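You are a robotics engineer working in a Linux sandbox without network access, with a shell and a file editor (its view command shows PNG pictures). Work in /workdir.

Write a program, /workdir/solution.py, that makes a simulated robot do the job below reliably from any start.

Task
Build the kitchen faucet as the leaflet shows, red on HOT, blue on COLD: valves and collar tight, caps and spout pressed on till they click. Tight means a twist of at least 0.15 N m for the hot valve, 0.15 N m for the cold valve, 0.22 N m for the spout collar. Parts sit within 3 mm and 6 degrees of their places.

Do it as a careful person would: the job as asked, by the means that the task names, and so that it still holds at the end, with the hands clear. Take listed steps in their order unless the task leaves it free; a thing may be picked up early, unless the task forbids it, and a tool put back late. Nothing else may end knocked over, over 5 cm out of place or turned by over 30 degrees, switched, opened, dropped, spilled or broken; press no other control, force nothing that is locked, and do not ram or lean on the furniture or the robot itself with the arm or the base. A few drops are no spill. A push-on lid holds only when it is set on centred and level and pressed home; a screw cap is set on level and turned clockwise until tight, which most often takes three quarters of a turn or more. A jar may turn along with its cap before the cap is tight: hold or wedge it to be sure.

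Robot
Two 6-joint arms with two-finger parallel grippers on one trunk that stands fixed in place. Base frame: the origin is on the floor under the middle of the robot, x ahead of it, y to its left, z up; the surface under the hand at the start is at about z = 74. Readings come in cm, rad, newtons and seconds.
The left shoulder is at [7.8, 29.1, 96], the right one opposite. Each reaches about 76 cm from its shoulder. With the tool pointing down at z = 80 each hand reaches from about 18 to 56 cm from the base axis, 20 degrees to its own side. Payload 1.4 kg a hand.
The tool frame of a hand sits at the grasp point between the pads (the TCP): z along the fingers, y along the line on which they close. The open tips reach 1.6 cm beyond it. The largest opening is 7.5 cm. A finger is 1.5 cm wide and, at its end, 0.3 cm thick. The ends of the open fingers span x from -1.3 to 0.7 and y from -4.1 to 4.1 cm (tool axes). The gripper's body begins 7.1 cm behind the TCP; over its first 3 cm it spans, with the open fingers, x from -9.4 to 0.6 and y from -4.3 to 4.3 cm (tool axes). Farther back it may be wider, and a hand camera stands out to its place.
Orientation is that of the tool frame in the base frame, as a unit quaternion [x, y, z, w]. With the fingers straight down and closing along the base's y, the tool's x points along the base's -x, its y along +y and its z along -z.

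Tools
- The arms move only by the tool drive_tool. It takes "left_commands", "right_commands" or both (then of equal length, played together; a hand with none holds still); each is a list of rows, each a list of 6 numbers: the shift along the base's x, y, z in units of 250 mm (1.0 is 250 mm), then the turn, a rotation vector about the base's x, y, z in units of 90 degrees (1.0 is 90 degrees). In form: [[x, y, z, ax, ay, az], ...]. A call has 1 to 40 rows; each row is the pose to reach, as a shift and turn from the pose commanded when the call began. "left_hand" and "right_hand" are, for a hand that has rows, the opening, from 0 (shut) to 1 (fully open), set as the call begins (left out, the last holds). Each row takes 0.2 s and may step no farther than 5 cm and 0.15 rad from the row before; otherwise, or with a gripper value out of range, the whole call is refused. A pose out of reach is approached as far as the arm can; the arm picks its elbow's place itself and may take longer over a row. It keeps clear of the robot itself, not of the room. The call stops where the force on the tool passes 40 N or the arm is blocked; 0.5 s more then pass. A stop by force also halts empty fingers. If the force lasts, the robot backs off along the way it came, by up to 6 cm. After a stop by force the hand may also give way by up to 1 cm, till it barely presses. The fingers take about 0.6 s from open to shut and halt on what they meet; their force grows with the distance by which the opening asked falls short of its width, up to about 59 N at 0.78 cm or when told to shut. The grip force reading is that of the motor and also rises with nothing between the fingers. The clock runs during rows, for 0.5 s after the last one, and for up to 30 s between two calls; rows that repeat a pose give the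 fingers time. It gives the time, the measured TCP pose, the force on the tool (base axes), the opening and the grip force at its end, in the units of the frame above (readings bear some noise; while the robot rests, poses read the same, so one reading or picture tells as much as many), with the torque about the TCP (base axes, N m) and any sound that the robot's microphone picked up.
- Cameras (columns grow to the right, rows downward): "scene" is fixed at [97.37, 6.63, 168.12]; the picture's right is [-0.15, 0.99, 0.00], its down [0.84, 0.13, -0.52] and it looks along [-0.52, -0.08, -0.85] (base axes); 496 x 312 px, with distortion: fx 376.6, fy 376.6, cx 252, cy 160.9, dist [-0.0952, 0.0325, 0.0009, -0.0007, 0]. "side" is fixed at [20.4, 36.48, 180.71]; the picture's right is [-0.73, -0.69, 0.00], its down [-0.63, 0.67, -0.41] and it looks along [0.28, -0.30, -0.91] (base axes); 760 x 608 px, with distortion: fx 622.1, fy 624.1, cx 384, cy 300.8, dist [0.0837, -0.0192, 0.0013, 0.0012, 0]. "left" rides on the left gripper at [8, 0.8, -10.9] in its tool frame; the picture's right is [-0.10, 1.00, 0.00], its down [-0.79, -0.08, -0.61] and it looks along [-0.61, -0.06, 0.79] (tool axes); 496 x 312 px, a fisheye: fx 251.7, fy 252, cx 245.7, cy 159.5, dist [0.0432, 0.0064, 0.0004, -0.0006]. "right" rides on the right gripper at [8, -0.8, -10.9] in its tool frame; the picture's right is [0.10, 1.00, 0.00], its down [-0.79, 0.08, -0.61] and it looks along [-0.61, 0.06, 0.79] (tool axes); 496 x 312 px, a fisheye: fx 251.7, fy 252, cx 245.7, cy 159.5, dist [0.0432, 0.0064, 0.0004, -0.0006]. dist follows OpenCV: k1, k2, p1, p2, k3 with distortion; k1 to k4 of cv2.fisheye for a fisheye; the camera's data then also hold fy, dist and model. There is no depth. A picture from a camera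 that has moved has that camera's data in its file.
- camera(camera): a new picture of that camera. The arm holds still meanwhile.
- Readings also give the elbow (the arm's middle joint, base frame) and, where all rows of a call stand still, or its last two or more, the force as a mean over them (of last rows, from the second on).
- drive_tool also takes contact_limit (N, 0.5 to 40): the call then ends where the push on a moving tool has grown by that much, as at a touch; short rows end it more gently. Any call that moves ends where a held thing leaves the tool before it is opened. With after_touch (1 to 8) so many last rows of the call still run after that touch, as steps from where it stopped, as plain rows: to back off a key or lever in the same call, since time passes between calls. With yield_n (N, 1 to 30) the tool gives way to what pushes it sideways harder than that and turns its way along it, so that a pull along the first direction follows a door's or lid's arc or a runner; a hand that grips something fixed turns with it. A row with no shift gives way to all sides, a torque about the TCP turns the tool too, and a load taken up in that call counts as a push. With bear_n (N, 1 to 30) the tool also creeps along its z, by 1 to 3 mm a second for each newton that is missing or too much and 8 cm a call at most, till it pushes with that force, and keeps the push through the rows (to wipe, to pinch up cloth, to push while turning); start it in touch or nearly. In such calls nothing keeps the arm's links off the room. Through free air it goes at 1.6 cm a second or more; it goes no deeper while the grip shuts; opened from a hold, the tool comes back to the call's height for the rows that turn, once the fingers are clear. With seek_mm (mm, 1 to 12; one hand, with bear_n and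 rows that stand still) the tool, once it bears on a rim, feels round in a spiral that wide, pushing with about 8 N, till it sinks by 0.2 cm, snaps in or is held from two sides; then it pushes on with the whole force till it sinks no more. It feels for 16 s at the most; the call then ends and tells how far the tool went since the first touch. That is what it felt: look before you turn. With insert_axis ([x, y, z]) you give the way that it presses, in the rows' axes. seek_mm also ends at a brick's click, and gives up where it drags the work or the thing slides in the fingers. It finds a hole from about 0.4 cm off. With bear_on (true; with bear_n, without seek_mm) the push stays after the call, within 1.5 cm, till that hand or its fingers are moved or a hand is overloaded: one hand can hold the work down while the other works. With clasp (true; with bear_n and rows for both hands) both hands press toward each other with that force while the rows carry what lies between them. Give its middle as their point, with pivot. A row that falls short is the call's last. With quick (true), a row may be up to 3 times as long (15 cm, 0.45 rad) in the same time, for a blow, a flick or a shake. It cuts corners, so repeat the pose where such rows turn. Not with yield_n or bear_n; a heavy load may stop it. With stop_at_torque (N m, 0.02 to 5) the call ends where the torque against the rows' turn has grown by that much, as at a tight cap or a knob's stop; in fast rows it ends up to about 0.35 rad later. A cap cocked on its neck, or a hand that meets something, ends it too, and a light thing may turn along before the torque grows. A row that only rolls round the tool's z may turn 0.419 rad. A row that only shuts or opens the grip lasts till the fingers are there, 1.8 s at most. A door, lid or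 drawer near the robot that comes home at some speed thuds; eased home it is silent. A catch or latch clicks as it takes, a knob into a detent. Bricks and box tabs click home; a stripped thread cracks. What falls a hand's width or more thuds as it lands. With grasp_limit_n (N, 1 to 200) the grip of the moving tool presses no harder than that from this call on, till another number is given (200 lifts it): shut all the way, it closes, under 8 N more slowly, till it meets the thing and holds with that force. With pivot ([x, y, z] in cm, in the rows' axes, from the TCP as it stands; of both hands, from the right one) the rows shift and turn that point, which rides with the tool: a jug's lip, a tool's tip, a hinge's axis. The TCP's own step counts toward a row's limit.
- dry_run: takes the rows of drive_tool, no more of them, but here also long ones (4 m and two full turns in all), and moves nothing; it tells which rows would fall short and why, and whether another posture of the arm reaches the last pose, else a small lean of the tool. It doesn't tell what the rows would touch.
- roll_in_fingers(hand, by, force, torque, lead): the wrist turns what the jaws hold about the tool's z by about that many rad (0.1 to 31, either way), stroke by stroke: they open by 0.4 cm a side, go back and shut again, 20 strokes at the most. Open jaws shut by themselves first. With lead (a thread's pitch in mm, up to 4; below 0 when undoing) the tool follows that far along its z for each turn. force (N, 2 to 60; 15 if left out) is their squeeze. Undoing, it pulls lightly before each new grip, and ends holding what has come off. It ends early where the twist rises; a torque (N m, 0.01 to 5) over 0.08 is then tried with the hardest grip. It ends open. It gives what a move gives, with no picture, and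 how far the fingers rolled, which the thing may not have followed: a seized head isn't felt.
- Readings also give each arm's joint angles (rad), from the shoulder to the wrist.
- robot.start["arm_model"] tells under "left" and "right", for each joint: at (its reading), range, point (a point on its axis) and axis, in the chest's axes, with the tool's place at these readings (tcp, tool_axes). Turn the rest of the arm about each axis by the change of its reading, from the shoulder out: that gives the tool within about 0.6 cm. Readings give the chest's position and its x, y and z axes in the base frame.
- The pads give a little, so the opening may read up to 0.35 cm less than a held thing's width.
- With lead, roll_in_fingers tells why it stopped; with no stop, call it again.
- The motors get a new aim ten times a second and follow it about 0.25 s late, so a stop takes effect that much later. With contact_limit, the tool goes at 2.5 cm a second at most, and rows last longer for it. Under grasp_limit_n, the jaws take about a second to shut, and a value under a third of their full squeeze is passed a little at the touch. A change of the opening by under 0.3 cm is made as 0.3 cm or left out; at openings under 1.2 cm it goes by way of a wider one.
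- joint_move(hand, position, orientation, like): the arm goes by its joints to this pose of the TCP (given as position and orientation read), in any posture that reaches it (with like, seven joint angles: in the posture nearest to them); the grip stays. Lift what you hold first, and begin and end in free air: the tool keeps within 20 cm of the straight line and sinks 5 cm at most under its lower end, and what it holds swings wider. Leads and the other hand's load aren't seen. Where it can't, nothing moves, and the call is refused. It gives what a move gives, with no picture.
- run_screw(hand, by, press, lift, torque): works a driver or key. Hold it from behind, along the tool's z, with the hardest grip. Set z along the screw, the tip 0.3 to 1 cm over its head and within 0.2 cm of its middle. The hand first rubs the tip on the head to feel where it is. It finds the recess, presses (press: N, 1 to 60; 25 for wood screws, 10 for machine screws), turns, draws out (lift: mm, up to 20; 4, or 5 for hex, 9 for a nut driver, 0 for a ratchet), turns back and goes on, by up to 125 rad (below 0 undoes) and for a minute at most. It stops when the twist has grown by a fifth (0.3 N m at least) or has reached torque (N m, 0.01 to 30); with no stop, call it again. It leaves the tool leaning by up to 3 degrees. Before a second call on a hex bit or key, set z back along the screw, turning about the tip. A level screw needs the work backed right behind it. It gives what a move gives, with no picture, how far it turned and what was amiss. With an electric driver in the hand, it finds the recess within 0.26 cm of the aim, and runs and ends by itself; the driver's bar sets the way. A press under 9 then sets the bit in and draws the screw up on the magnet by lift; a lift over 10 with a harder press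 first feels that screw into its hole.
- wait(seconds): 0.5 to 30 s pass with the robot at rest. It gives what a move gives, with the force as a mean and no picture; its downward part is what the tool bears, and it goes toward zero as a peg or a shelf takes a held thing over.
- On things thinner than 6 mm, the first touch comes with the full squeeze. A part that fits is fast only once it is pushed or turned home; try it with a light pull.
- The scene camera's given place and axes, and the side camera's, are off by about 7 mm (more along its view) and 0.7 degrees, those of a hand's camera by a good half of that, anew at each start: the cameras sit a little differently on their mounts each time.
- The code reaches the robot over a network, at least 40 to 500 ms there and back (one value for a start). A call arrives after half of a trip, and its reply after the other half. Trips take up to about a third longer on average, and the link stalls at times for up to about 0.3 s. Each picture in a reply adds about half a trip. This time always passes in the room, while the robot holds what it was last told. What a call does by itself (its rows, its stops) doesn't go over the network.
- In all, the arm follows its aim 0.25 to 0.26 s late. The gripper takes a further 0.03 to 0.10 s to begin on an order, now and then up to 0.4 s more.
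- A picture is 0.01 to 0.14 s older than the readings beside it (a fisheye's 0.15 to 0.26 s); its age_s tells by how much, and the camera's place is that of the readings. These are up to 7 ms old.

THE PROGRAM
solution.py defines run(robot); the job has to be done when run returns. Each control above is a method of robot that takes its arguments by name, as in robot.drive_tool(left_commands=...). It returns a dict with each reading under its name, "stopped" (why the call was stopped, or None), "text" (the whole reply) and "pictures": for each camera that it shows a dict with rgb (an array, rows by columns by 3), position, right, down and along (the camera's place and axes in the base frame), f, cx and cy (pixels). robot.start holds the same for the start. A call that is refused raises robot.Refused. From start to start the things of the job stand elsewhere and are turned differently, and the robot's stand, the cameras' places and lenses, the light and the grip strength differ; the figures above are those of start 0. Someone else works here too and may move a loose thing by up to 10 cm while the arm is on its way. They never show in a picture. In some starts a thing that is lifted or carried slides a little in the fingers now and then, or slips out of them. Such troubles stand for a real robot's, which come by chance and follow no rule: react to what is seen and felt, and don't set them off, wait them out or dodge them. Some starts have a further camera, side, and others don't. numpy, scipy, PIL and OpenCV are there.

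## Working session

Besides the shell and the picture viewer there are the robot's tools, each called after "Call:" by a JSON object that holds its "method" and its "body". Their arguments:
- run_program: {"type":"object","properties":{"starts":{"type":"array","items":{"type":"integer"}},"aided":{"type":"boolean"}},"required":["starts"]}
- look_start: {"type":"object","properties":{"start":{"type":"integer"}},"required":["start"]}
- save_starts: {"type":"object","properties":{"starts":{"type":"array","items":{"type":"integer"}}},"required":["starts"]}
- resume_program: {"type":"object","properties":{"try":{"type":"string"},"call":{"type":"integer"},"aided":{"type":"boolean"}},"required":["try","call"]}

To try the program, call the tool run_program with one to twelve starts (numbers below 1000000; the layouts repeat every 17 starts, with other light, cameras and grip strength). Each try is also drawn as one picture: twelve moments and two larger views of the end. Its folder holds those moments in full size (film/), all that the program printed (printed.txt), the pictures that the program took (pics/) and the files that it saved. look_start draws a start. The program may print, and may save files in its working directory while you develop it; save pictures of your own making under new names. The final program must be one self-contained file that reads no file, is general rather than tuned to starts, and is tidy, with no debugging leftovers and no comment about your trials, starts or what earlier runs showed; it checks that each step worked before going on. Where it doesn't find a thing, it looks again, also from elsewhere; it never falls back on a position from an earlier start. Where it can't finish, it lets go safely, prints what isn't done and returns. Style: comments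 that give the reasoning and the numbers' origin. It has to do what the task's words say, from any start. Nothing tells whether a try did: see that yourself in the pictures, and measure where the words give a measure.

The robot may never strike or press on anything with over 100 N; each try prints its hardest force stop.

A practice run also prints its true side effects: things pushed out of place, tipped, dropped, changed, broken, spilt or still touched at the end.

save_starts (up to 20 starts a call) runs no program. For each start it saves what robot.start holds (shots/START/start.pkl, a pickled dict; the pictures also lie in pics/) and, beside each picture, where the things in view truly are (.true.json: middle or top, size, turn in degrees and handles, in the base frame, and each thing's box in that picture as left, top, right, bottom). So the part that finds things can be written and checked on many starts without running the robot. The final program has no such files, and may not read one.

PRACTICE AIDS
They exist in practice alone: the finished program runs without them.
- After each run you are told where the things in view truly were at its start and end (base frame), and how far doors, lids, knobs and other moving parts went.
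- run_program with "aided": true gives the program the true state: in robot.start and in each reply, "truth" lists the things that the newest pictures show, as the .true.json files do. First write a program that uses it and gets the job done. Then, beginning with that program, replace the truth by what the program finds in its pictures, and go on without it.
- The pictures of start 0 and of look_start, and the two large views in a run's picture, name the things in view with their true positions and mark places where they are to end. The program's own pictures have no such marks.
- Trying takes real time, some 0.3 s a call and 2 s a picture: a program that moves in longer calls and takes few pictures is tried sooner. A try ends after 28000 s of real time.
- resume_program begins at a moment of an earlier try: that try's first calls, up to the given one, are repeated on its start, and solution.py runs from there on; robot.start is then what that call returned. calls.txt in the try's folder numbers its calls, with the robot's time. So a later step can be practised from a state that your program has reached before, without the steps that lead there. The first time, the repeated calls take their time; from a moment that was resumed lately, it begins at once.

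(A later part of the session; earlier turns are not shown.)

```bash
cd /workdir && wc -l src/*.py && cat src/80_fit_in.py
```

```text
   170 src/10_geo.py
   152 src/20_arm.py
   167 src/30_plan.py
    95 src/40_see.py
   384 src/45_fit.py
    83 src/50_faucet.py
   106 src/55_parts.py
   219 src/60_scene.py
   223 src/65_grips.py
   224 src/70_crew.py
   139 src/75_hands.py
   317 src/80_fit_in.py
   169 src/85_job.py
  2448 total


# ------------------------------------------------------------------ the leaflet's steps

class Step:
    """One step of the leaflet. The heights are those of the part's foot: where it first can meet
    what it goes onto, below which it is surely on, where it is let go, and where it ends. side
    is 1 for HOT, -1 for COLD. A part that clicks takes a push (N); one that screws, a twist (N m)."""

    def __init__(self, kind, side, entry, inside, release, seated, push=0.0, twist=0.0):
        self.kind, self.side, self.push, self.twist = kind, side, push, twist
        self.entry, self.inside, self.release, self.seated = entry, inside, release, seated
        self.rests_at = release if twist else seated      # once it is let go
        self.name = {1: "hot ", 0: "", -1: "cold "}[side] + kind.name.split()[-1]
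        # The handles have to stand square and the spout to face the front; the others may have any turn.
        self.period = kind.period if kind in (HANDLE, SPOUT) else 0.0


STEPS = (
    # The fingers can't open inside of the seat, so the washer falls its last 6 mm.
    [Step(WASHER, side, SEAT_TOP, 79.85, 79.4, 78.8) for side in (1, -1)]
    # A valve goes over the washer's stem, and its thread then draws it in by 5 mm.
    + [Step(kind, side, 81.6, 80.6, 80.0, 79.5, twist=0.15) for kind, side in ((HOT_VALVE, 1), (COLD_VALVE, -1))]
    + [Step(SHROUD, side, 81.9, 79.1, DECK_TOP, DECK_TOP) for side in (1, -1)]
    + [Step(HANDLE, side, 86.2, 84.1, 83.6, 83.6) for side in (1, -1)]
    + [Step(kind, side, 86.2, 85.75, 85.25, 85.25, push=16) for kind, side in ((HOT_CAP, 1), (COLD_CAP, -1))]
    # The finger in the seal doesn't pass over the post, so the seal is let go at its top.
    + [Step(SEAL, 0, POST_TOP + 0.2, 81.0, 80.8, DECK_TOP), Step(COLLAR, 0, POST_TOP, 79.9, 79.4, 78.9, twist=0.22),
       Step(SPOUT, 0, 83.7, 82.4, 81.5, 81.5, push=27)])


def next_try(misses):
    """Where to try a part next, off the measured middle of its place: the likeliest spot that no miss rules out."""
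    spots = np.array([(x, y, 0) for x in np.arange(-10, 11) for y in np.arange(-10, 11)]) * 0.05
    odds = np.exp(-0.5 * (spots ** 2).sum(1) / 0.17 ** 2)
    for miss in misses:
        odds *= 1 - 0.9 * np.exp(-0.5 * ((spots - miss) ** 2).sum(1) / 0.1 ** 2)
    return spots[odds.argmax()]


class Fitter(Hands):
    """Puts held parts into their places, and screws them tight."""

    def goal(self, step, height):
        return self.scene.front() @ shift(0, step.side * SEAT_Y, height)

    def approach_height(self, step):
        """From this height of its foot on, a part is well clear of what stands in its place."""
        tops = [solid.pose[2, 3] + solid.half[2] for solid in solids_of(self.scene.built)
                if over([solid], place_of(self.goal(step, 0))[None])[0]]
        return max(tops + [step.entry]) + 2.3

    def over_goal(self, arm, step, height):
        """The tool pose that has the held part in line with its place, its foot at this height."""
        return turned_like(self.goal(step, height), arm.holding().pose, step.period) @ arm.grip.offer @ inverse(arm.held.pose)

    def sideways(self, arm, step):
        """How far the held part's foot is off the axis of its place."""
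        return (place_of(arm.holding().pose @ inverse(arm.grip.offer)) - place_of(self.goal(step, 0))) * [1, 1, 0]

    # -------------------------------------------------------------- measuring at the faucet

    def anchored(self, picture, step, others, whole=None):
        """The picture with its place taken from the faucet in it, which is surer than the arm's readings."""
        fit = Fit(whole or self.scene.whole(), picture, shift(*place_of(self.goal(step, step.entry))), spread_of(0.25, 0.01), others)
        if fit.support > 0.3 and fit.count > 40:
            picture.put(self.scene.faucet.pose @ inverse(fit.pose) @ picture.pose, 0.03)
        return picture

    def post_watcher(self, arm, step, unlike=()):
        """Bring the other hand to where it sees the place of the arm's part from the side, if it can.

        A part swings about the line on which the fingers close, so it shows best along that."""
        watcher, put = self.other(arm), self.over_goal(arm, step, step.release)
        points = carry(self.goal(step, step.entry), [(x, y, z) for x in (-0.7, 0.7) for y in (-0.7, 0.7) for z in (0.1, 1.2)])
        azimuth = wrap(heading(put[:, 1]) - heading(points[0] - arm_base(watcher.side)), math.pi)
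        hands = [arm.pose, put, raised(backed(put, HANDLING[step.kind].clear_way(inverse(arm.held.pose))), 0.6)]
        pose, cost = self.viewpoint_for(watcher, points, 1.0, 21.0, azimuth, unlike,
                                        hiding=[Fingers(arm.width, self.over_goal(arm, step, step.entry + 0.6))],
                                        solids=[solid for hand in hands for solid in arm_solids(arm, hand)])
        if cost < 12:
            with contextlib.suppress(Setback):
                self.go(watcher, pose, opening=FULL_OPENING)

    def measure(self, arm, step, may_have_slid=False, twice=False):
        """See where the held part is: from its own hand and from the other, which may take two views."""
        pictures = [self.look(arm), self.look(self.other(arm))]
        if twice:
            self.post_watcher(arm, step, pictures[1:])
            pictures.append(self.look(self.other(arm)))
        held, fingers = arm.holding(), Fingers(arm.width, arm.pose)
        pictures = [self.anchored(picture, step, [held, fingers]) for picture in pictures]
        # The fingers fix it along their y; across that it may have slid or swung.
        pivot, others = arm.pose @ shift(*PAD), [self.scene.whole(), fingers]
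        seen = held.located(pictures, spread_of((0.2, 0.15, 0.2), (0.012, 0.025, 0.02)), others, pivot)
        if may_have_slid:
            swing = 0.2 if step.kind.size > 1.4 else 0.04      # a cap is too small to show its lean
            for slide in [(0, 0, 0), (0, 0, 0.9), (0.8, 0, 0.4), (-0.8, 0, 0.4), (0, 0, -0.9)]:
                slid = Thing(step.kind, arm.pose @ shift(*slide) @ arm.held.pose).located(
                    pictures, spread_of((0.5, 0.15, 0.5), (0.03, swing, 0.1)), others, pivot)
                seen = slid if slid.support > 1.12 * seen.support else seen
                if seen.support > 0.6 * step.kind.usual:
                    break
        if seen.support < 0.35 * step.kind.usual:
            raise Setback(f"the {step.kind.name} can't be made out in the hand")
        arm.held = Thing(step.kind, inverse(arm.pose) @ seen.pose)
        return distance(place_of(seen.pose), place_of(held.pose)) + 3 * angle_between(seen.pose, turned_like(held.pose, seen.pose, step.period))

    # -------------------------------------------------------------- putting in

    def line_up(self, arm, step, twice):
        """Bring the held part to just over its place, measuring till that changes nothing much."""
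        self.measure(arm, step, may_have_slid=True, twice=twice)
        for _ in range(3):
            self.insist(arm.drive([self.over_goal(arm, step, height) for height in (arm.holding().pose[2, 3], step.entry + 0.6)], step=0.8))
            if self.measure(arm, step, twice=twice) < 0.25:
                break

    def insert(self, arm, step, put):
        """Lower the held part into its place, and press it home if it has to click."""
        self.go(arm, raised(put, self.approach_height(step) - step.release))
        self.post_watcher(arm, step)
        misses = []
        while len(misses) < 12:
            if len(misses) % 3 == 0:
                self.line_up(arm, step, twice=bool(misses) or step.kind is SPOUT)
            aim, clicks, entered = next_try(misses), self.rig.clicks, []
            arm.settle(shift(*aim) @ self.over_goal(arm, step, step.entry + 0.6))

            def steer():     # once it has entered, the part is guided by what it goes onto
                if arm.holding().pose[2, 3] < step.entry - 0.1:
                    return np.zeros(3)
                entered.append(self.sideways(arm, step))
                return aim - entered[-1]

            def clicked():
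                return self.rig.clicks > clicks

            depth = arm.holding().pose[2, 3] - step.release + 0.7 * (step.kind is not WASHER)
            if step.kind is WASHER:
                depth = min(depth, lowest_tip(arm.side, arm.width, arm.pose) - SEAT_TOP - 0.3)
            freely = self.sink(arm, depth, 4.0, steer, clicked)
            if step.push and not clicked() and arm.holding().pose[2, 3] < step.inside + 0.35:
                self.press(arm, step.push)
            if clicked() or arm.holding().pose[2, 3] < (step.entry - 0.2 if freely else step.inside):
                return
            misses.append(entered[-1] if entered else aim)
            self.relax(arm)
            self.insist(arm.nudge((step.entry + 0.7 - arm.holding().pose[2, 3]) * UP, step=0.5))
        self.insist(arm.nudge((self.approach_height(step) - step.entry) * UP, step=1.0))
        raise Setback(f"the {step.name} doesn't go in")

    def slip_on(self, arm):
        """Draw the seal's pinched side out over the post's edge, till its free side bears on the post."""
        outward = unit(arm.pose[:3, 1] * [1, 1, 0]) * np.sign(arm.grip.place[1, 3])
        self.relax(arm)
        arm.settle(shift(*(0.55 * outward + 0.1 * UP)) @ arm.pose, 0.1)

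    def ease_down(self, step, seal):
        """Free a seal that hangs cocked on its post: one fingertip wipes its high side off the
        top, then both push it down, astride the post. Returns the arm that has done it."""
        high, opening = -unit(seal.pose[:3, 2] * [1, 1, 0]), 2.4
        azimuths, tilts = np.meshgrid(np.radians(np.arange(-180, 180, 10)), np.arange(0, 0.8, 0.08))
        tools = self.goal(step, POST_TOP + 0.25) @ pointing(azimuths.ravel(), tilts.ravel()) @ shift(-0.55, 0, -TIP)
        costs = np.array([strain(arm, raised(tools, 1.0), opening, self.solids(arm, other_parked=True))
                          + strain(arm, np.array([raised(tools, -1.5), raised(tools, 4.0)]), opening, []).sum(0)
                          + 3 * tilts.ravel() ** 2 - 6 * (tools[:, :3, 1] @ high) ** 2 for arm in self.arms])
        which, k = np.unravel_index(costs.argmin(), costs.shape)
        arm, astride = self.arms[which], tools[k]
        # The wiping finger starts over the ring's hole, which lies the farther out the steeper it hangs.
        top = (carry(seal.pose, SEAL.middle) - place_of(self.goal(step, 0))) @ high + 1.385 * seal.pose[2, 2]
        start = astride @ shift(y=min(top - 2.7, -1.5) * np.sign(astride[:3, 1] @ high))
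        self.park(self.other(arm))
        self.go(arm, raised(start, 3.0), opening=opening)
        self.approach(arm, start)
        self.approach(arm, astride)
        self.sink(arm, 1.8, 8.0, lambda: (place_of(astride) - place_of(arm.pose)) * [1, 1, 0])
        self.insist(arm.drive([arm.pose, raised(astride, 1.0), raised(astride, 4.0)], step=1.0))
        arm.hold_still(1, opening=FULL_OPENING)
        return arm

    def perches(self, step, pose):
        """Where a part may be that has been let go over its place, turned like pose, or in any way if that is None."""
        if step.kind is SEAL:      # it may hang on the post's edge, leaning any way, a little or steeply
            return [self.goal(step, 80.0) @ spin(Z, yaw) @ shift(out) @ spin(Y, lean) @ shift(*-SEAL.middle)
                    for out, lean, count in ((0.1, 0.45, 6), (0.7, 0.95, 12)) for yaw in np.arange(count) * 2 * math.pi / count]
        if pose is not None:
            return [pose, raised(pose, step.entry - pose[2, 3])]
        return [self.goal(step, height) @ spin(Z, yaw) for height in (step.release, step.entry) for yaw in step.kind.yaws(np.eye(4))[::2]]

    def check(self, arm, step, pose=None):
        """Look at the place of this step, over which the arm has just let go of a part at this pose,
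        if one is given. Returns the part as it is seen, and whether it sits in its place."""
        goal = Thing(step.kind, self.goal(step, step.rests_at))
        goal.pose = turned_like(goal.pose, goal.pose if pose is None else pose, step.period)
        in_place, guesses = Thing(WASHER_STEM if step.kind is WASHER else step.kind, goal.pose), self.perches(step, pose)
        for close in (False, True)[pose is None:]:
            if close:
                self.unseen = solids_of([goal] + [Thing(step.kind, guess) for guess in guesses])
                pictures, others = self.try_looks(arm, [(goal.middle, 0.5, 17 + step.kind.size, {"azimuth": a}) for a in (-0.6, 0.6)]), []
                self.unseen = []
            else:
                pictures, others = [self.look(arm), self.look(self.other(arm))], [Fingers(arm.width, arm.pose)]
            pictures = [self.anchored(picture, step, others + [goal]) for picture in pictures]
            others = others + [self.scene.whole()]
            seated = in_place.located(pictures, spread_of(0.1, 0.03), others)
            astray = max((Thing(step.kind, guess).located(pictures, spread_of(0.4, 0.15), others) for guess in guesses),
                         key=lambda part: part.support)
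            seen = astray if astray.support > 1.2 * seated.support else seated
            seen.rating = seen.support / step.kind.usual
            # The task allows 3 mm and 6 degrees.
            askew = angle_between(seen.pose, turned_like(goal.pose, seen.pose, step.period))
            off = distance(place_of(seen.pose), place_of(goal.pose)) if step.kind is SPOUT else distance(seen.middle, goal.middle)
            if seen.rating > 0.5 and off < 0.35 and askew < (0.09 if step.kind is HANDLE else 0.2):
                return seen, True
        return seen, False

    def square_up(self, step, spout):
        """Swivel the spout till its outlet faces the front within 1.3 degrees, which is 2.5 mm there."""
        goal, grip = self.goal(step, step.seated), on_arc(0.8, 0)
        planner = Planner(SPOUT, self.scene, {}, [])
        self.scene.built.remove(spout)
        planner.solids = {arm: self.solids(arm, other_parked=True) for arm in self.arms}
        whole = self.scene.whole()
        self.scene.built.append(spout)
        ways = [(cost + 2 * (tilt - 0.15) ** 2, arm, tool) for arm in self.arms
                for tilt, cost, tool in zip(TILTS, *planner.reaches(arm, grip, goal, np.abs(TILTS - 0.4) < 0.5))]
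        cost, arm, tool = min(ways, key=lambda way: way[0])
        held, aim = inverse(goal) @ tool, 0.0
        for tried in range(5):
            # From above, the line of its arc shows against the faucet's edges.
            pictures = []
            for _ in range(2):
                pictures += self.try_looks(arm, [(carry(goal, (-4, 0, 6)), 0.1, 27.0, {"unlike": pictures})])
            seen = Thing(SPOUT, spout.pose).located([self.anchored(picture, step, [], whole) for picture in pictures],
                                                    spread_of(0.15, (0.01, 0.01, 0.05)), [whole], goal @ shift(z=15))
            askew = heading((inverse(goal) @ seen.pose)[:, 0])
            spout.pose = goal @ spin(Z, askew)
            if abs(askew) < 0.022 or tried == 4 or cost > 10 or seen.support < 0.5 * SPOUT.usual:
                return
            aim -= 0.7 * askew * (tried > 0)      # what is left after a turn is the arm's own error
            self.go(arm, backed(spout.pose @ held, 5.0), opening=grip.opening)
            if self.approach(arm, spout.pose @ held):
                arm.hold_still(1, opening=0.0)
                arm.settle(goal @ spin(Z, aim) @ held)
            self.let_go(arm, grip.opening, 5.0)

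    # -------------------------------------------------------------- screwing

    def strokes(self, centre, opening):
        """The arm, the tool's tilt, and the first azimuth and the sweep of the longest stroke that is clear."""
        best = (-np.inf,)
        azimuths, tilts = np.radians(np.arange(-180, 181, 10)), np.arange(0.1, 0.95, 0.08)
        for arm in self.arms:
            tools = centre @ pointing(azimuths[None], tilts[:, None] + 0 * azimuths) @ shift(*-PAD)
            costs = (strain(arm, tools, opening, self.solids(arm, other_parked=True))
                     + strain(arm, raised(tools, -0.4), opening, []) + strain(arm, raised(tools, 7), opening, []))
            for (k, tilt), sixths in itertools.product(enumerate(tilts), (1, 2, 3)):
                worst = np.lib.stride_tricks.sliding_window_view(costs[k], 6 * sixths + 1).max(1)
                worth = 0.6 * sixths - worst.min() - 3 * (tilt - 0.26) ** 2
                if worth > best[0]:
                    best = worth, arm, tilt, azimuths[worst.argmin() + 6 * sixths], sixths * math.pi / 3
        if best[0] < -10:
            raise Setback("there is no room for the hand to turn")
        return best[1:]

    def screw(self, step, part):
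        """Turn the part clockwise, stroke by stroke, till it takes well over the twist that is asked."""
        height, width = (81.8, 2.9) if step.kind is not COLLAR else (82.4, 3.3)
        centre, opening = self.goal(step, height), width + 1.5
        arm, tilt, first, sweep = self.strokes(centre, opening)

        def tools(start, end, press=0.0):
            azimuths = np.linspace(start, end, 2 + int(abs(end - start) / 0.11))[1:]
            return raised(centre, -press) @ pointing(azimuths, tilt) @ shift(*-PAD)

        def azimuth():
            return first + wrap(heading((inverse(centre) @ arm.pose)[:, 1]) - math.pi / 2 - first + sweep / 2) - sweep / 2

        self.park(self.other(arm))
        start = tools(first, first)[-1]
        self.go(arm, raised(start, 7.0), opening=opening)
        turned, idle, tight = 0.0, [], False
        there = self.approach(arm, start)
        while there and not tight and turned < 5 * 2 * math.pi:        # three turns are usual
            arm.hold_still(1, opening=0.0)
            there = width - 0.7 < arm.width < width + 0.4
            for _ in range(12 * there):
                # The thread only takes under a light push, which the soft joints give for 3.5 mm.
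                if arm.drive(tools(azimuth(), first - sweep, 0.35), stop_at_torque=0.35):
                    idle.append(arm.reading("ft_torque")[2])
                    break
                tight = self.holds_twist(arm, centre, np.median(idle or [0.1]) + step.twist + 0.2)
                if tight or azimuth() < first - sweep + 0.05:
                    break
            turned += first - azimuth()
            part.pose = self.goal(step, step.seated if tight else step.release) @ spin(Z, azimuth() + math.pi / 2)
            self.relax(arm)
            arm.hold_still(1, opening=opening)
            if there and not tight:
                self.insist(arm.drive(tools(azimuth(), first), turn=0.14))
                arm.settle(start, 0.12)
        self.insist(arm.nudge(7.0 * UP))
        if not tight:
            raise Setback(f"the {step.name} doesn't get tight")

    def holds_twist(self, arm, centre, twist):
        """Turn on by small steps; tells whether the twist then rises to this and stays."""
        twists = []
        for _ in range(8):
            self.insist(arm.drive(centre @ spin(Z, -0.04) @ inverse(centre) @ arm.to_true(arm.aim), rest=3))
            twists.append(arm.reading("ft_torque")[2])
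            if len(twists) > 1 and min(twists[-2:]) > twist:
                return True
            if len(twists) > 2 and twists[-1] < twists[-3] + 0.1 and twists[-1] < twist:
                break
        return False
```

```bash
cd /workdir && cat src/85_job.py src/75_hands.py
```

```text
# ------------------------------------------------------------------ the job

class Defeat(Exception):
    """The job can't be finished."""


class Job(Fitter):
    """Builds the faucet step by step, and takes a step up anew where it goes wrong."""

    def __init__(self, robot):
        super().__init__(robot)
        self.left = list(STEPS)      # the steps that aren't done yet
        self.current = None          # the one that was last taken up

    def next_move(self, part, step, for_later=False):
        """The move that brings this loose part nearer to its place."""
        everything = self.scene.loose
        self.scene.loose = [other for other in everything if other is not part]
        solids = {arm: self.solids(arm, other_parked=True) for arm in self.arms}
        spots = free_spots(self.scene, self.things())
        self.scene.loose = everything
        return Planner(part.shape, self.scene, solids, self.shunned).plan(
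            part.pose, self.goal(step, step.release), self.approach_height(step) - step.release, spots, for_later)

    def candidates(self, step):
        """The loose parts for this step, the one farthest to its side first."""
        parts = [part for part in self.scene.loose if part.shape is step.kind]
        return sorted(parts, key=lambda part: -step.side * carry(inverse(self.scene.front()), part.middle)[1])

    def fetch(self, step, for_later=False):
        """Pick up a part for this step; returns the move that it is taken for."""
        for away in (30.0, 24.0, 20.0):
            if not self.candidates(step):
                self.search([], away=away)
        if not self.candidates(step):
            raise Defeat(f"no {step.kind.name} was found")
        part = self.candidates(step)[0]
        move = self.next_move(part, step, for_later)
        arm = move.arm or min(self.arms, key=lambda arm: distance(arm_base(arm.side), part.middle))
        for _ in range(2):       # an arm finds its way best by its own camera
            part, pictures = self.inspect(part, arm)
            move = self.next_move(part, step, for_later)
            if move.arm in (arm, None):
                break
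            arm = move.arm
        if move.cost > 30:
            raise Setback(f"the {step.kind.name} is out of reach")
        self.park(self.other(move.arm))
        self.take(move, part, [picture for picture in pictures if picture.arm is move.arm])
        return move

    def bring_forward(self, step):
        """Move this step's part now if it will be hard to get at once the faucet has grown beside it."""
        scene, earlier = self.scene, STEPS[:STEPS.index(step)]
        parts = self.candidates(step)
        if not parts or not over(scene.on_faucet([block(shift(8.0), 20, 25, 0, 1)]), parts[0].middle[None])[0]:
            return
        self.scene = copy.copy(scene)
        self.scene.built = [Thing(each.kind, self.goal(each, each.seated)) for each in earlier]
        self.scene.loose = [part for part in scene.loose if part.shape in [each.kind for each in STEPS[len(earlier):]]]
        later = self.next_move(parts[0], step).cost
        self.scene = scene
        if later > 3 and self.next_move(parts[0], step, for_later=True).cost < later - 0.5:
            move = self.fetch(step, for_later=True)
            self.set_down(move.arm, move.put, move.rest)

    def put_in(self, step):
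        # A part that has fallen from the hand and isn't found nearby may have fallen onto its place.
        again, self.current = self.current is step, step
        nearest = min(self.arms, key=lambda arm: distance(arm_base(arm.side), place_of(self.goal(step, 0))))
        if again and step.kind in self.scene.missing() and self.confirm(nearest, step):
            return
        for _ in range(4):
            move = self.fetch(step)
            if move.rest is None:
                break
            self.set_down(move.arm, move.put, move.rest)
        else:
            raise Setback(f"the {step.name} couldn't be brought into a good grip")
        arm, opening, clicks = move.arm, move.grip.opening, self.rig.clicks
        self.insert(arm, step, move.put)
        if step.kind is SEAL:
            self.slip_on(arm)
            opening = 2.0       # the inner fingertip opens across the post's top
        part = arm.holding()
        self.scene.lost.append(part)      # until it is seen again
        self.let_go(arm, opening, HANDLING[step.kind].clear_way(inverse(arm.held.pose)))
        if not self.confirm(arm, step, part.pose, self.rig.clicks > clicks):
            raise Setback(f"the {step.name} doesn't sit well")

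    def confirm(self, arm, step, pose=None, clicked=False):
        """Whether this step's part is built in. If it is seen at its place but isn't, it counts as loose."""
        seen, sits = self.check(arm, step, pose)
        for _ in range(7):
            if not sits and step.kind is SEAL and seen.rating > 0.45 and distance(seen.middle, place_of(self.goal(step, 79.6))) < 1.5:
                seen, sits = self.check(self.ease_down(step, seen), step, seen.pose)
        goal = self.goal(step, step.rests_at)
        # Only its click tells that a pressed part is home, and that is believed unless the part shows elsewhere.
        built = clicked and (seen.rating < 0.6 or distance(place_of(seen.pose), place_of(goal)) < 0.8) if step.push else sits
        if built:
            self.scene.built.append(Thing(step.kind, turned_like(goal, seen.pose, 0.0)))
        elif seen.rating > 0.6:
            self.scene.loose.append(Thing(step.kind, seen.pose))
        self.scene.lost = [part for part in self.scene.lost if part.shape in self.scene.missing()]
        return built

    def do(self, step):
        if len(self.scene.built) == STEPS.index(step):
            self.put_in(step)
        if step.twist:
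            self.screw(step, self.scene.built[-1])
        if step.kind is SPOUT:
            self.square_up(step, self.scene.built[-1])
        self.left.remove(step)

    def recover(self):
        """Empty the hands, and look round the places where parts were lost."""
        for arm in self.arms:
            if arm.held is not None:
                if arm.slipped or arm.width < EMPTY:
                    self.scene.lost.append(arm.holding())
                    arm.held, arm.slipped = None, False
                    arm.nudge(3.0 * UP, step=1.0)
                else:
                    self.lay_aside(arm)
        while self.scene.lost:
            part = self.scene.lost[0]
            self.search([], near=part.middle, reach=10.0 + part.shape.size)
            self.scene.lost = [other for other in self.scene.lost if other is not part]

    def persist(self, action, *arguments, tries=7):
        for k in range(tries):
            self.daring = 1.5 * max(k - 1, 0)
            try:
                if k:
                    self.recover()
                return action(*arguments)
            except Setback as setback:
                print(f"Setback: {setback}")
        raise Defeat("it went wrong too often")

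    def build(self):
        for step in STEPS:
            self.persist(self.bring_forward, step)
        for step in STEPS:
            self.persist(self.do, step)

    def stand_down(self):
        """Put away what is held, and take the hands clear."""
        for arm in sorted(self.arms, key=lambda arm: arm.held is None):
            with contextlib.suppress(Setback):
                if arm.held is not None:
                    self.lay_aside(arm)
        for arm in self.arms[::-1] + self.arms:      # one may be in the other's way
            with contextlib.suppress(Setback):
                self.park(arm)


def run(robot):
    job = Job(robot)
    try:
        job.persist(job.survey, tries=2)
        job.build()
    except Defeat as defeat:
        print(f"Giving up: {defeat}")
    job.stand_down()
    print("Not done: " + ", ".join(step.name for step in job.left) if job.left else "The faucet is built.")


# ------------------------------------------------------------------ taking and putting

class Hands(Crew):
    """Takes parts, sets them down and feels for what they meet."""

    def __init__(self, robot):
        super().__init__(robot)
        self.shunned = []        # tool poses at which a part couldn't be taken

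    def approach(self, arm, goal):
        """Move gently to the goal; tells whether the hand got there without meeting anything."""
        for _ in range(5):       # friction can feign a touch, so go on while there is headway
            before = place_of(arm.pose)
            if arm.drive(goal, step=1.0, contact_limit=8) or distance(before, place_of(arm.pose)) < 0.15:
                break
        if distance(place_of(arm.pose), place_of(goal)) < 0.8 and arm.settle(goal, 0.1):
            return True
        self.relax(arm)
        return False

    def sink(self, arm, depth, push, steer=lambda: np.zeros(3), done=lambda: False):
        """Lower the hand in steps of 2 mm by depth, or till it stalls and pushes with that force.
        Tells whether it got that deep freely. steer() gives the sideways error to take out on the way."""
        heights, free = [arm.pose[2, 3]], []
        for _ in range(int(depth / 0.2 + push) + 8):
            left = depth - (heights[0] - heights[-1])
            stalled = len(heights) > 2 and heights[-3] - heights[-1] < 0.2
            force = arm.reading("force")[2] - min(np.median(free or [8.0]), 8.0)
            if left < 0.05 or done() or force > (push if stalled else push + 12):
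                return left < 0.05 and force < push / 2
            self.insist(arm.nudge(0.6 * steer() - np.clip(left, 0.12, 0.2) * UP, rest=1))
            heights.append(arm.pose[2, 3])
            # While the hand keeps up with its steps, the force that is read is only the joints' friction.
            if len(free) < 2 or heights[-2] - heights[-1] > 0.12 and len(free) < 4:
                free.append(arm.reading("force")[2])
        return False

    def press(self, arm, push):
        """Push down till something clicks, with about that force at most. The soft arm would
        swerve and tilt under the load and jam the part, so that is taken out at each step."""
        start, clicks = arm.pose, self.rig.clicks
        for _ in range(45):
            way, about = place_of(start) - place_of(arm.pose), rotvec_between(arm.pose, start)
            if self.rig.clicks > clicks or arm.reading("force")[2] > push or way[2] > 1.2:
                break
            self.insist(arm.nudge(0.7 * beyond(way * [1, 1, 0], 0.08) - 0.15 * UP, 0.7 * beyond(about, 0.007), rest=1))

    def relax(self, arm):
        """Take the push off: the soft joints would spring as the fingers open."""
        self.insist(arm.drive(arm.pose))

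    def take(self, move, part, pictures):
        """Pick the loose part up. The pictures are close ones of the same arm."""
        arm, grip, kind = move.arm, move.grip, part.shape
        back = HANDLING[kind].clear_way(inverse(part.pose) @ move.pick)
        self.shunned.append(move.pick)      # unless it turns out well
        self.go(arm, backed(move.pick, back), opening=grip.opening)

        # A last look shows whether it is still there, and from where it counts most.
        last = self.look(arm)
        seen = self.scene.rested(part.located(pictures[-2:] + [last], spread_of(0.25, (0.02, 0.02, 0.06)), self.scene.hiding()))
        if any(fit.picture is last and fit.count > 25 and fit.support < 0.4 * kind.usual for fit in seen.fits):
            raise Setback(f"the {kind.name} doesn't show where it should")
        tool = seen.pose @ inverse(part.pose) @ move.pick
        flat = np.ptp(carry(seen.pose, kind.body)[:, 2]) < 0.9
        if not self.approach(arm, raised(tool, 0.4 * flat)):
            self.withdraw(arm, back)
            raise Setback(f"the fingers met something on their way to the {kind.name}")
        if flat:     # a flat thing is only caught with the fingertips right on the ground
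            self.sink(arm, 1.2, 2.5, steer=lambda: (place_of(tool) - place_of(arm.pose)) * [1, 1, 0])
            self.relax(arm)
        arm.hold_still(6, opening=0.0)
        if not grip.holds(arm.width):
            self.let_go(arm, grip.opening, back)
            raise Setback(f"the fingers didn't catch the {kind.name}")
        self.shunned.pop()
        self.scene.loose.remove(part)
        pose = inverse(arm.pose) @ seen.pose
        if kind.period:      # of its like turns, the one that has the grip's place at the pads
            pose = min(pose @ spin(Z, np.arange(0, 6.2, kind.period)), key=lambda pose: distance(carry(pose, place_of(grip.place)), PAD))
        elif abs(pose[1, 2]) < 0.7:      # a round part is taken to lie with its y along the hand's
            pose = pose @ spin(Z, heading(pose[1]) - math.pi / 2)
        arm.held, arm.grip = Thing(kind, centred(pose, grip)), grip
        self.insist(arm.nudge((3.0 + 1.0 * (kind is SPOUT)) * UP, step=1.0))

    def withdraw(self, arm, way):
        """Draw the fingers back along their length, and a little upward."""
        self.insist(arm.drive(raised(backed(arm.pose, way), 0.6), step=1.5))

    def let_go(self, arm, opening, way):
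        self.relax(arm)
        arm.hold_still(2, opening=opening)
        arm.held = None
        if arm.width < opening - 0.6:      # they have run into something, and would wedge against it
            arm.hold_still(1, opening=max(arm.width - 0.3, 0.0))
        self.withdraw(arm, way)

    def set_down(self, arm, put, rest=None):
        """Leave the held part on the table, with the tool at about this pose, to be taken anew.

        Unless it is known in which rest it will end, it is looked for afterwards."""
        kind, opening = arm.held.shape, min(arm.width + 2.0, FULL_OPENING)
        lowest = carry(put @ arm.held.pose, kind.body)[:, 2].min() - 0.05
        above = raised(put, TABLE + 0.9 - lowest)
        self.go(arm, raised(above, 2.5))
        self.approach(arm, above)
        self.sink(arm, 2.0, 3.0)
        part, way = arm.holding(), HANDLING[kind].clear_way(inverse(arm.held.pose))
        if rest is not None:
            part.pose = turned_like(shift(*(part.middle - carry(rest, kind.middle))[:2]) @ rest, part.pose, 0.0)
        self.relax(arm)
        (self.scene.lost if rest is None else self.scene.loose).append(part)
        self.let_go(arm, opening, way)

    def lay_aside(self, arm):
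        """Set the held part down on a free spot; it is tipped only as far as the hand needs to reach the table."""
        spots, puts, costs = free_spots(self.scene, self.things()), [], []
        for tip in (0.0, -0.35, 0.35, -0.7, 0.7):
            tool = arm.pose @ spin(Y, tip)
            part = Thing(arm.held.shape, tool @ arm.held.pose)
            lowest = min(carry(part.pose, part.shape.body)[:, 2].min(), lowest_tip(arm.side, arm.width + 2.0, tool) - 0.2)
            for spot, yaw in itertools.product(spots, np.radians(np.arange(-180, 180, 20))):
                puts.append(shift(*spot) @ spin(Z, yaw) @ shift(*-part.middle[:2], -lowest) @ tool)
                costs.append(6 * abs(tip))
        puts = np.array(puts)
        self.park(self.other(arm))
        costs += strain(arm, np.array([puts, raised(puts, 3.5), backed(puts, 5.0)]), FULL_OPENING, self.solids(arm)).sum(0)
        costs += 0.03 * np.linalg.norm(place_of(puts) - place_of(arm.pose), axis=1) + 0.2 * angle_between(puts, arm.pose)
        self.set_down(arm, puts[costs.argmin()])


def centred(pose, grip):
    """A part's pose in the tool frame once the shutting fingers have centred it and, if it lay askew, squared it."""
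    pad = carry(pose, place_of(grip.place))
    axis = pose[:3, 2] if abs(pose[1, 2]) < 0.7 else pose[:3, 2] * np.sign(pose[1, 2])
    square = unit(axis * ([1, 0, 1] if abs(pose[1, 2]) < 0.7 else [0, 1, 0]))
    return frame(pad * [1, 0, 1], np.cross(axis, square)) @ shift(*-pad) @ pose
```

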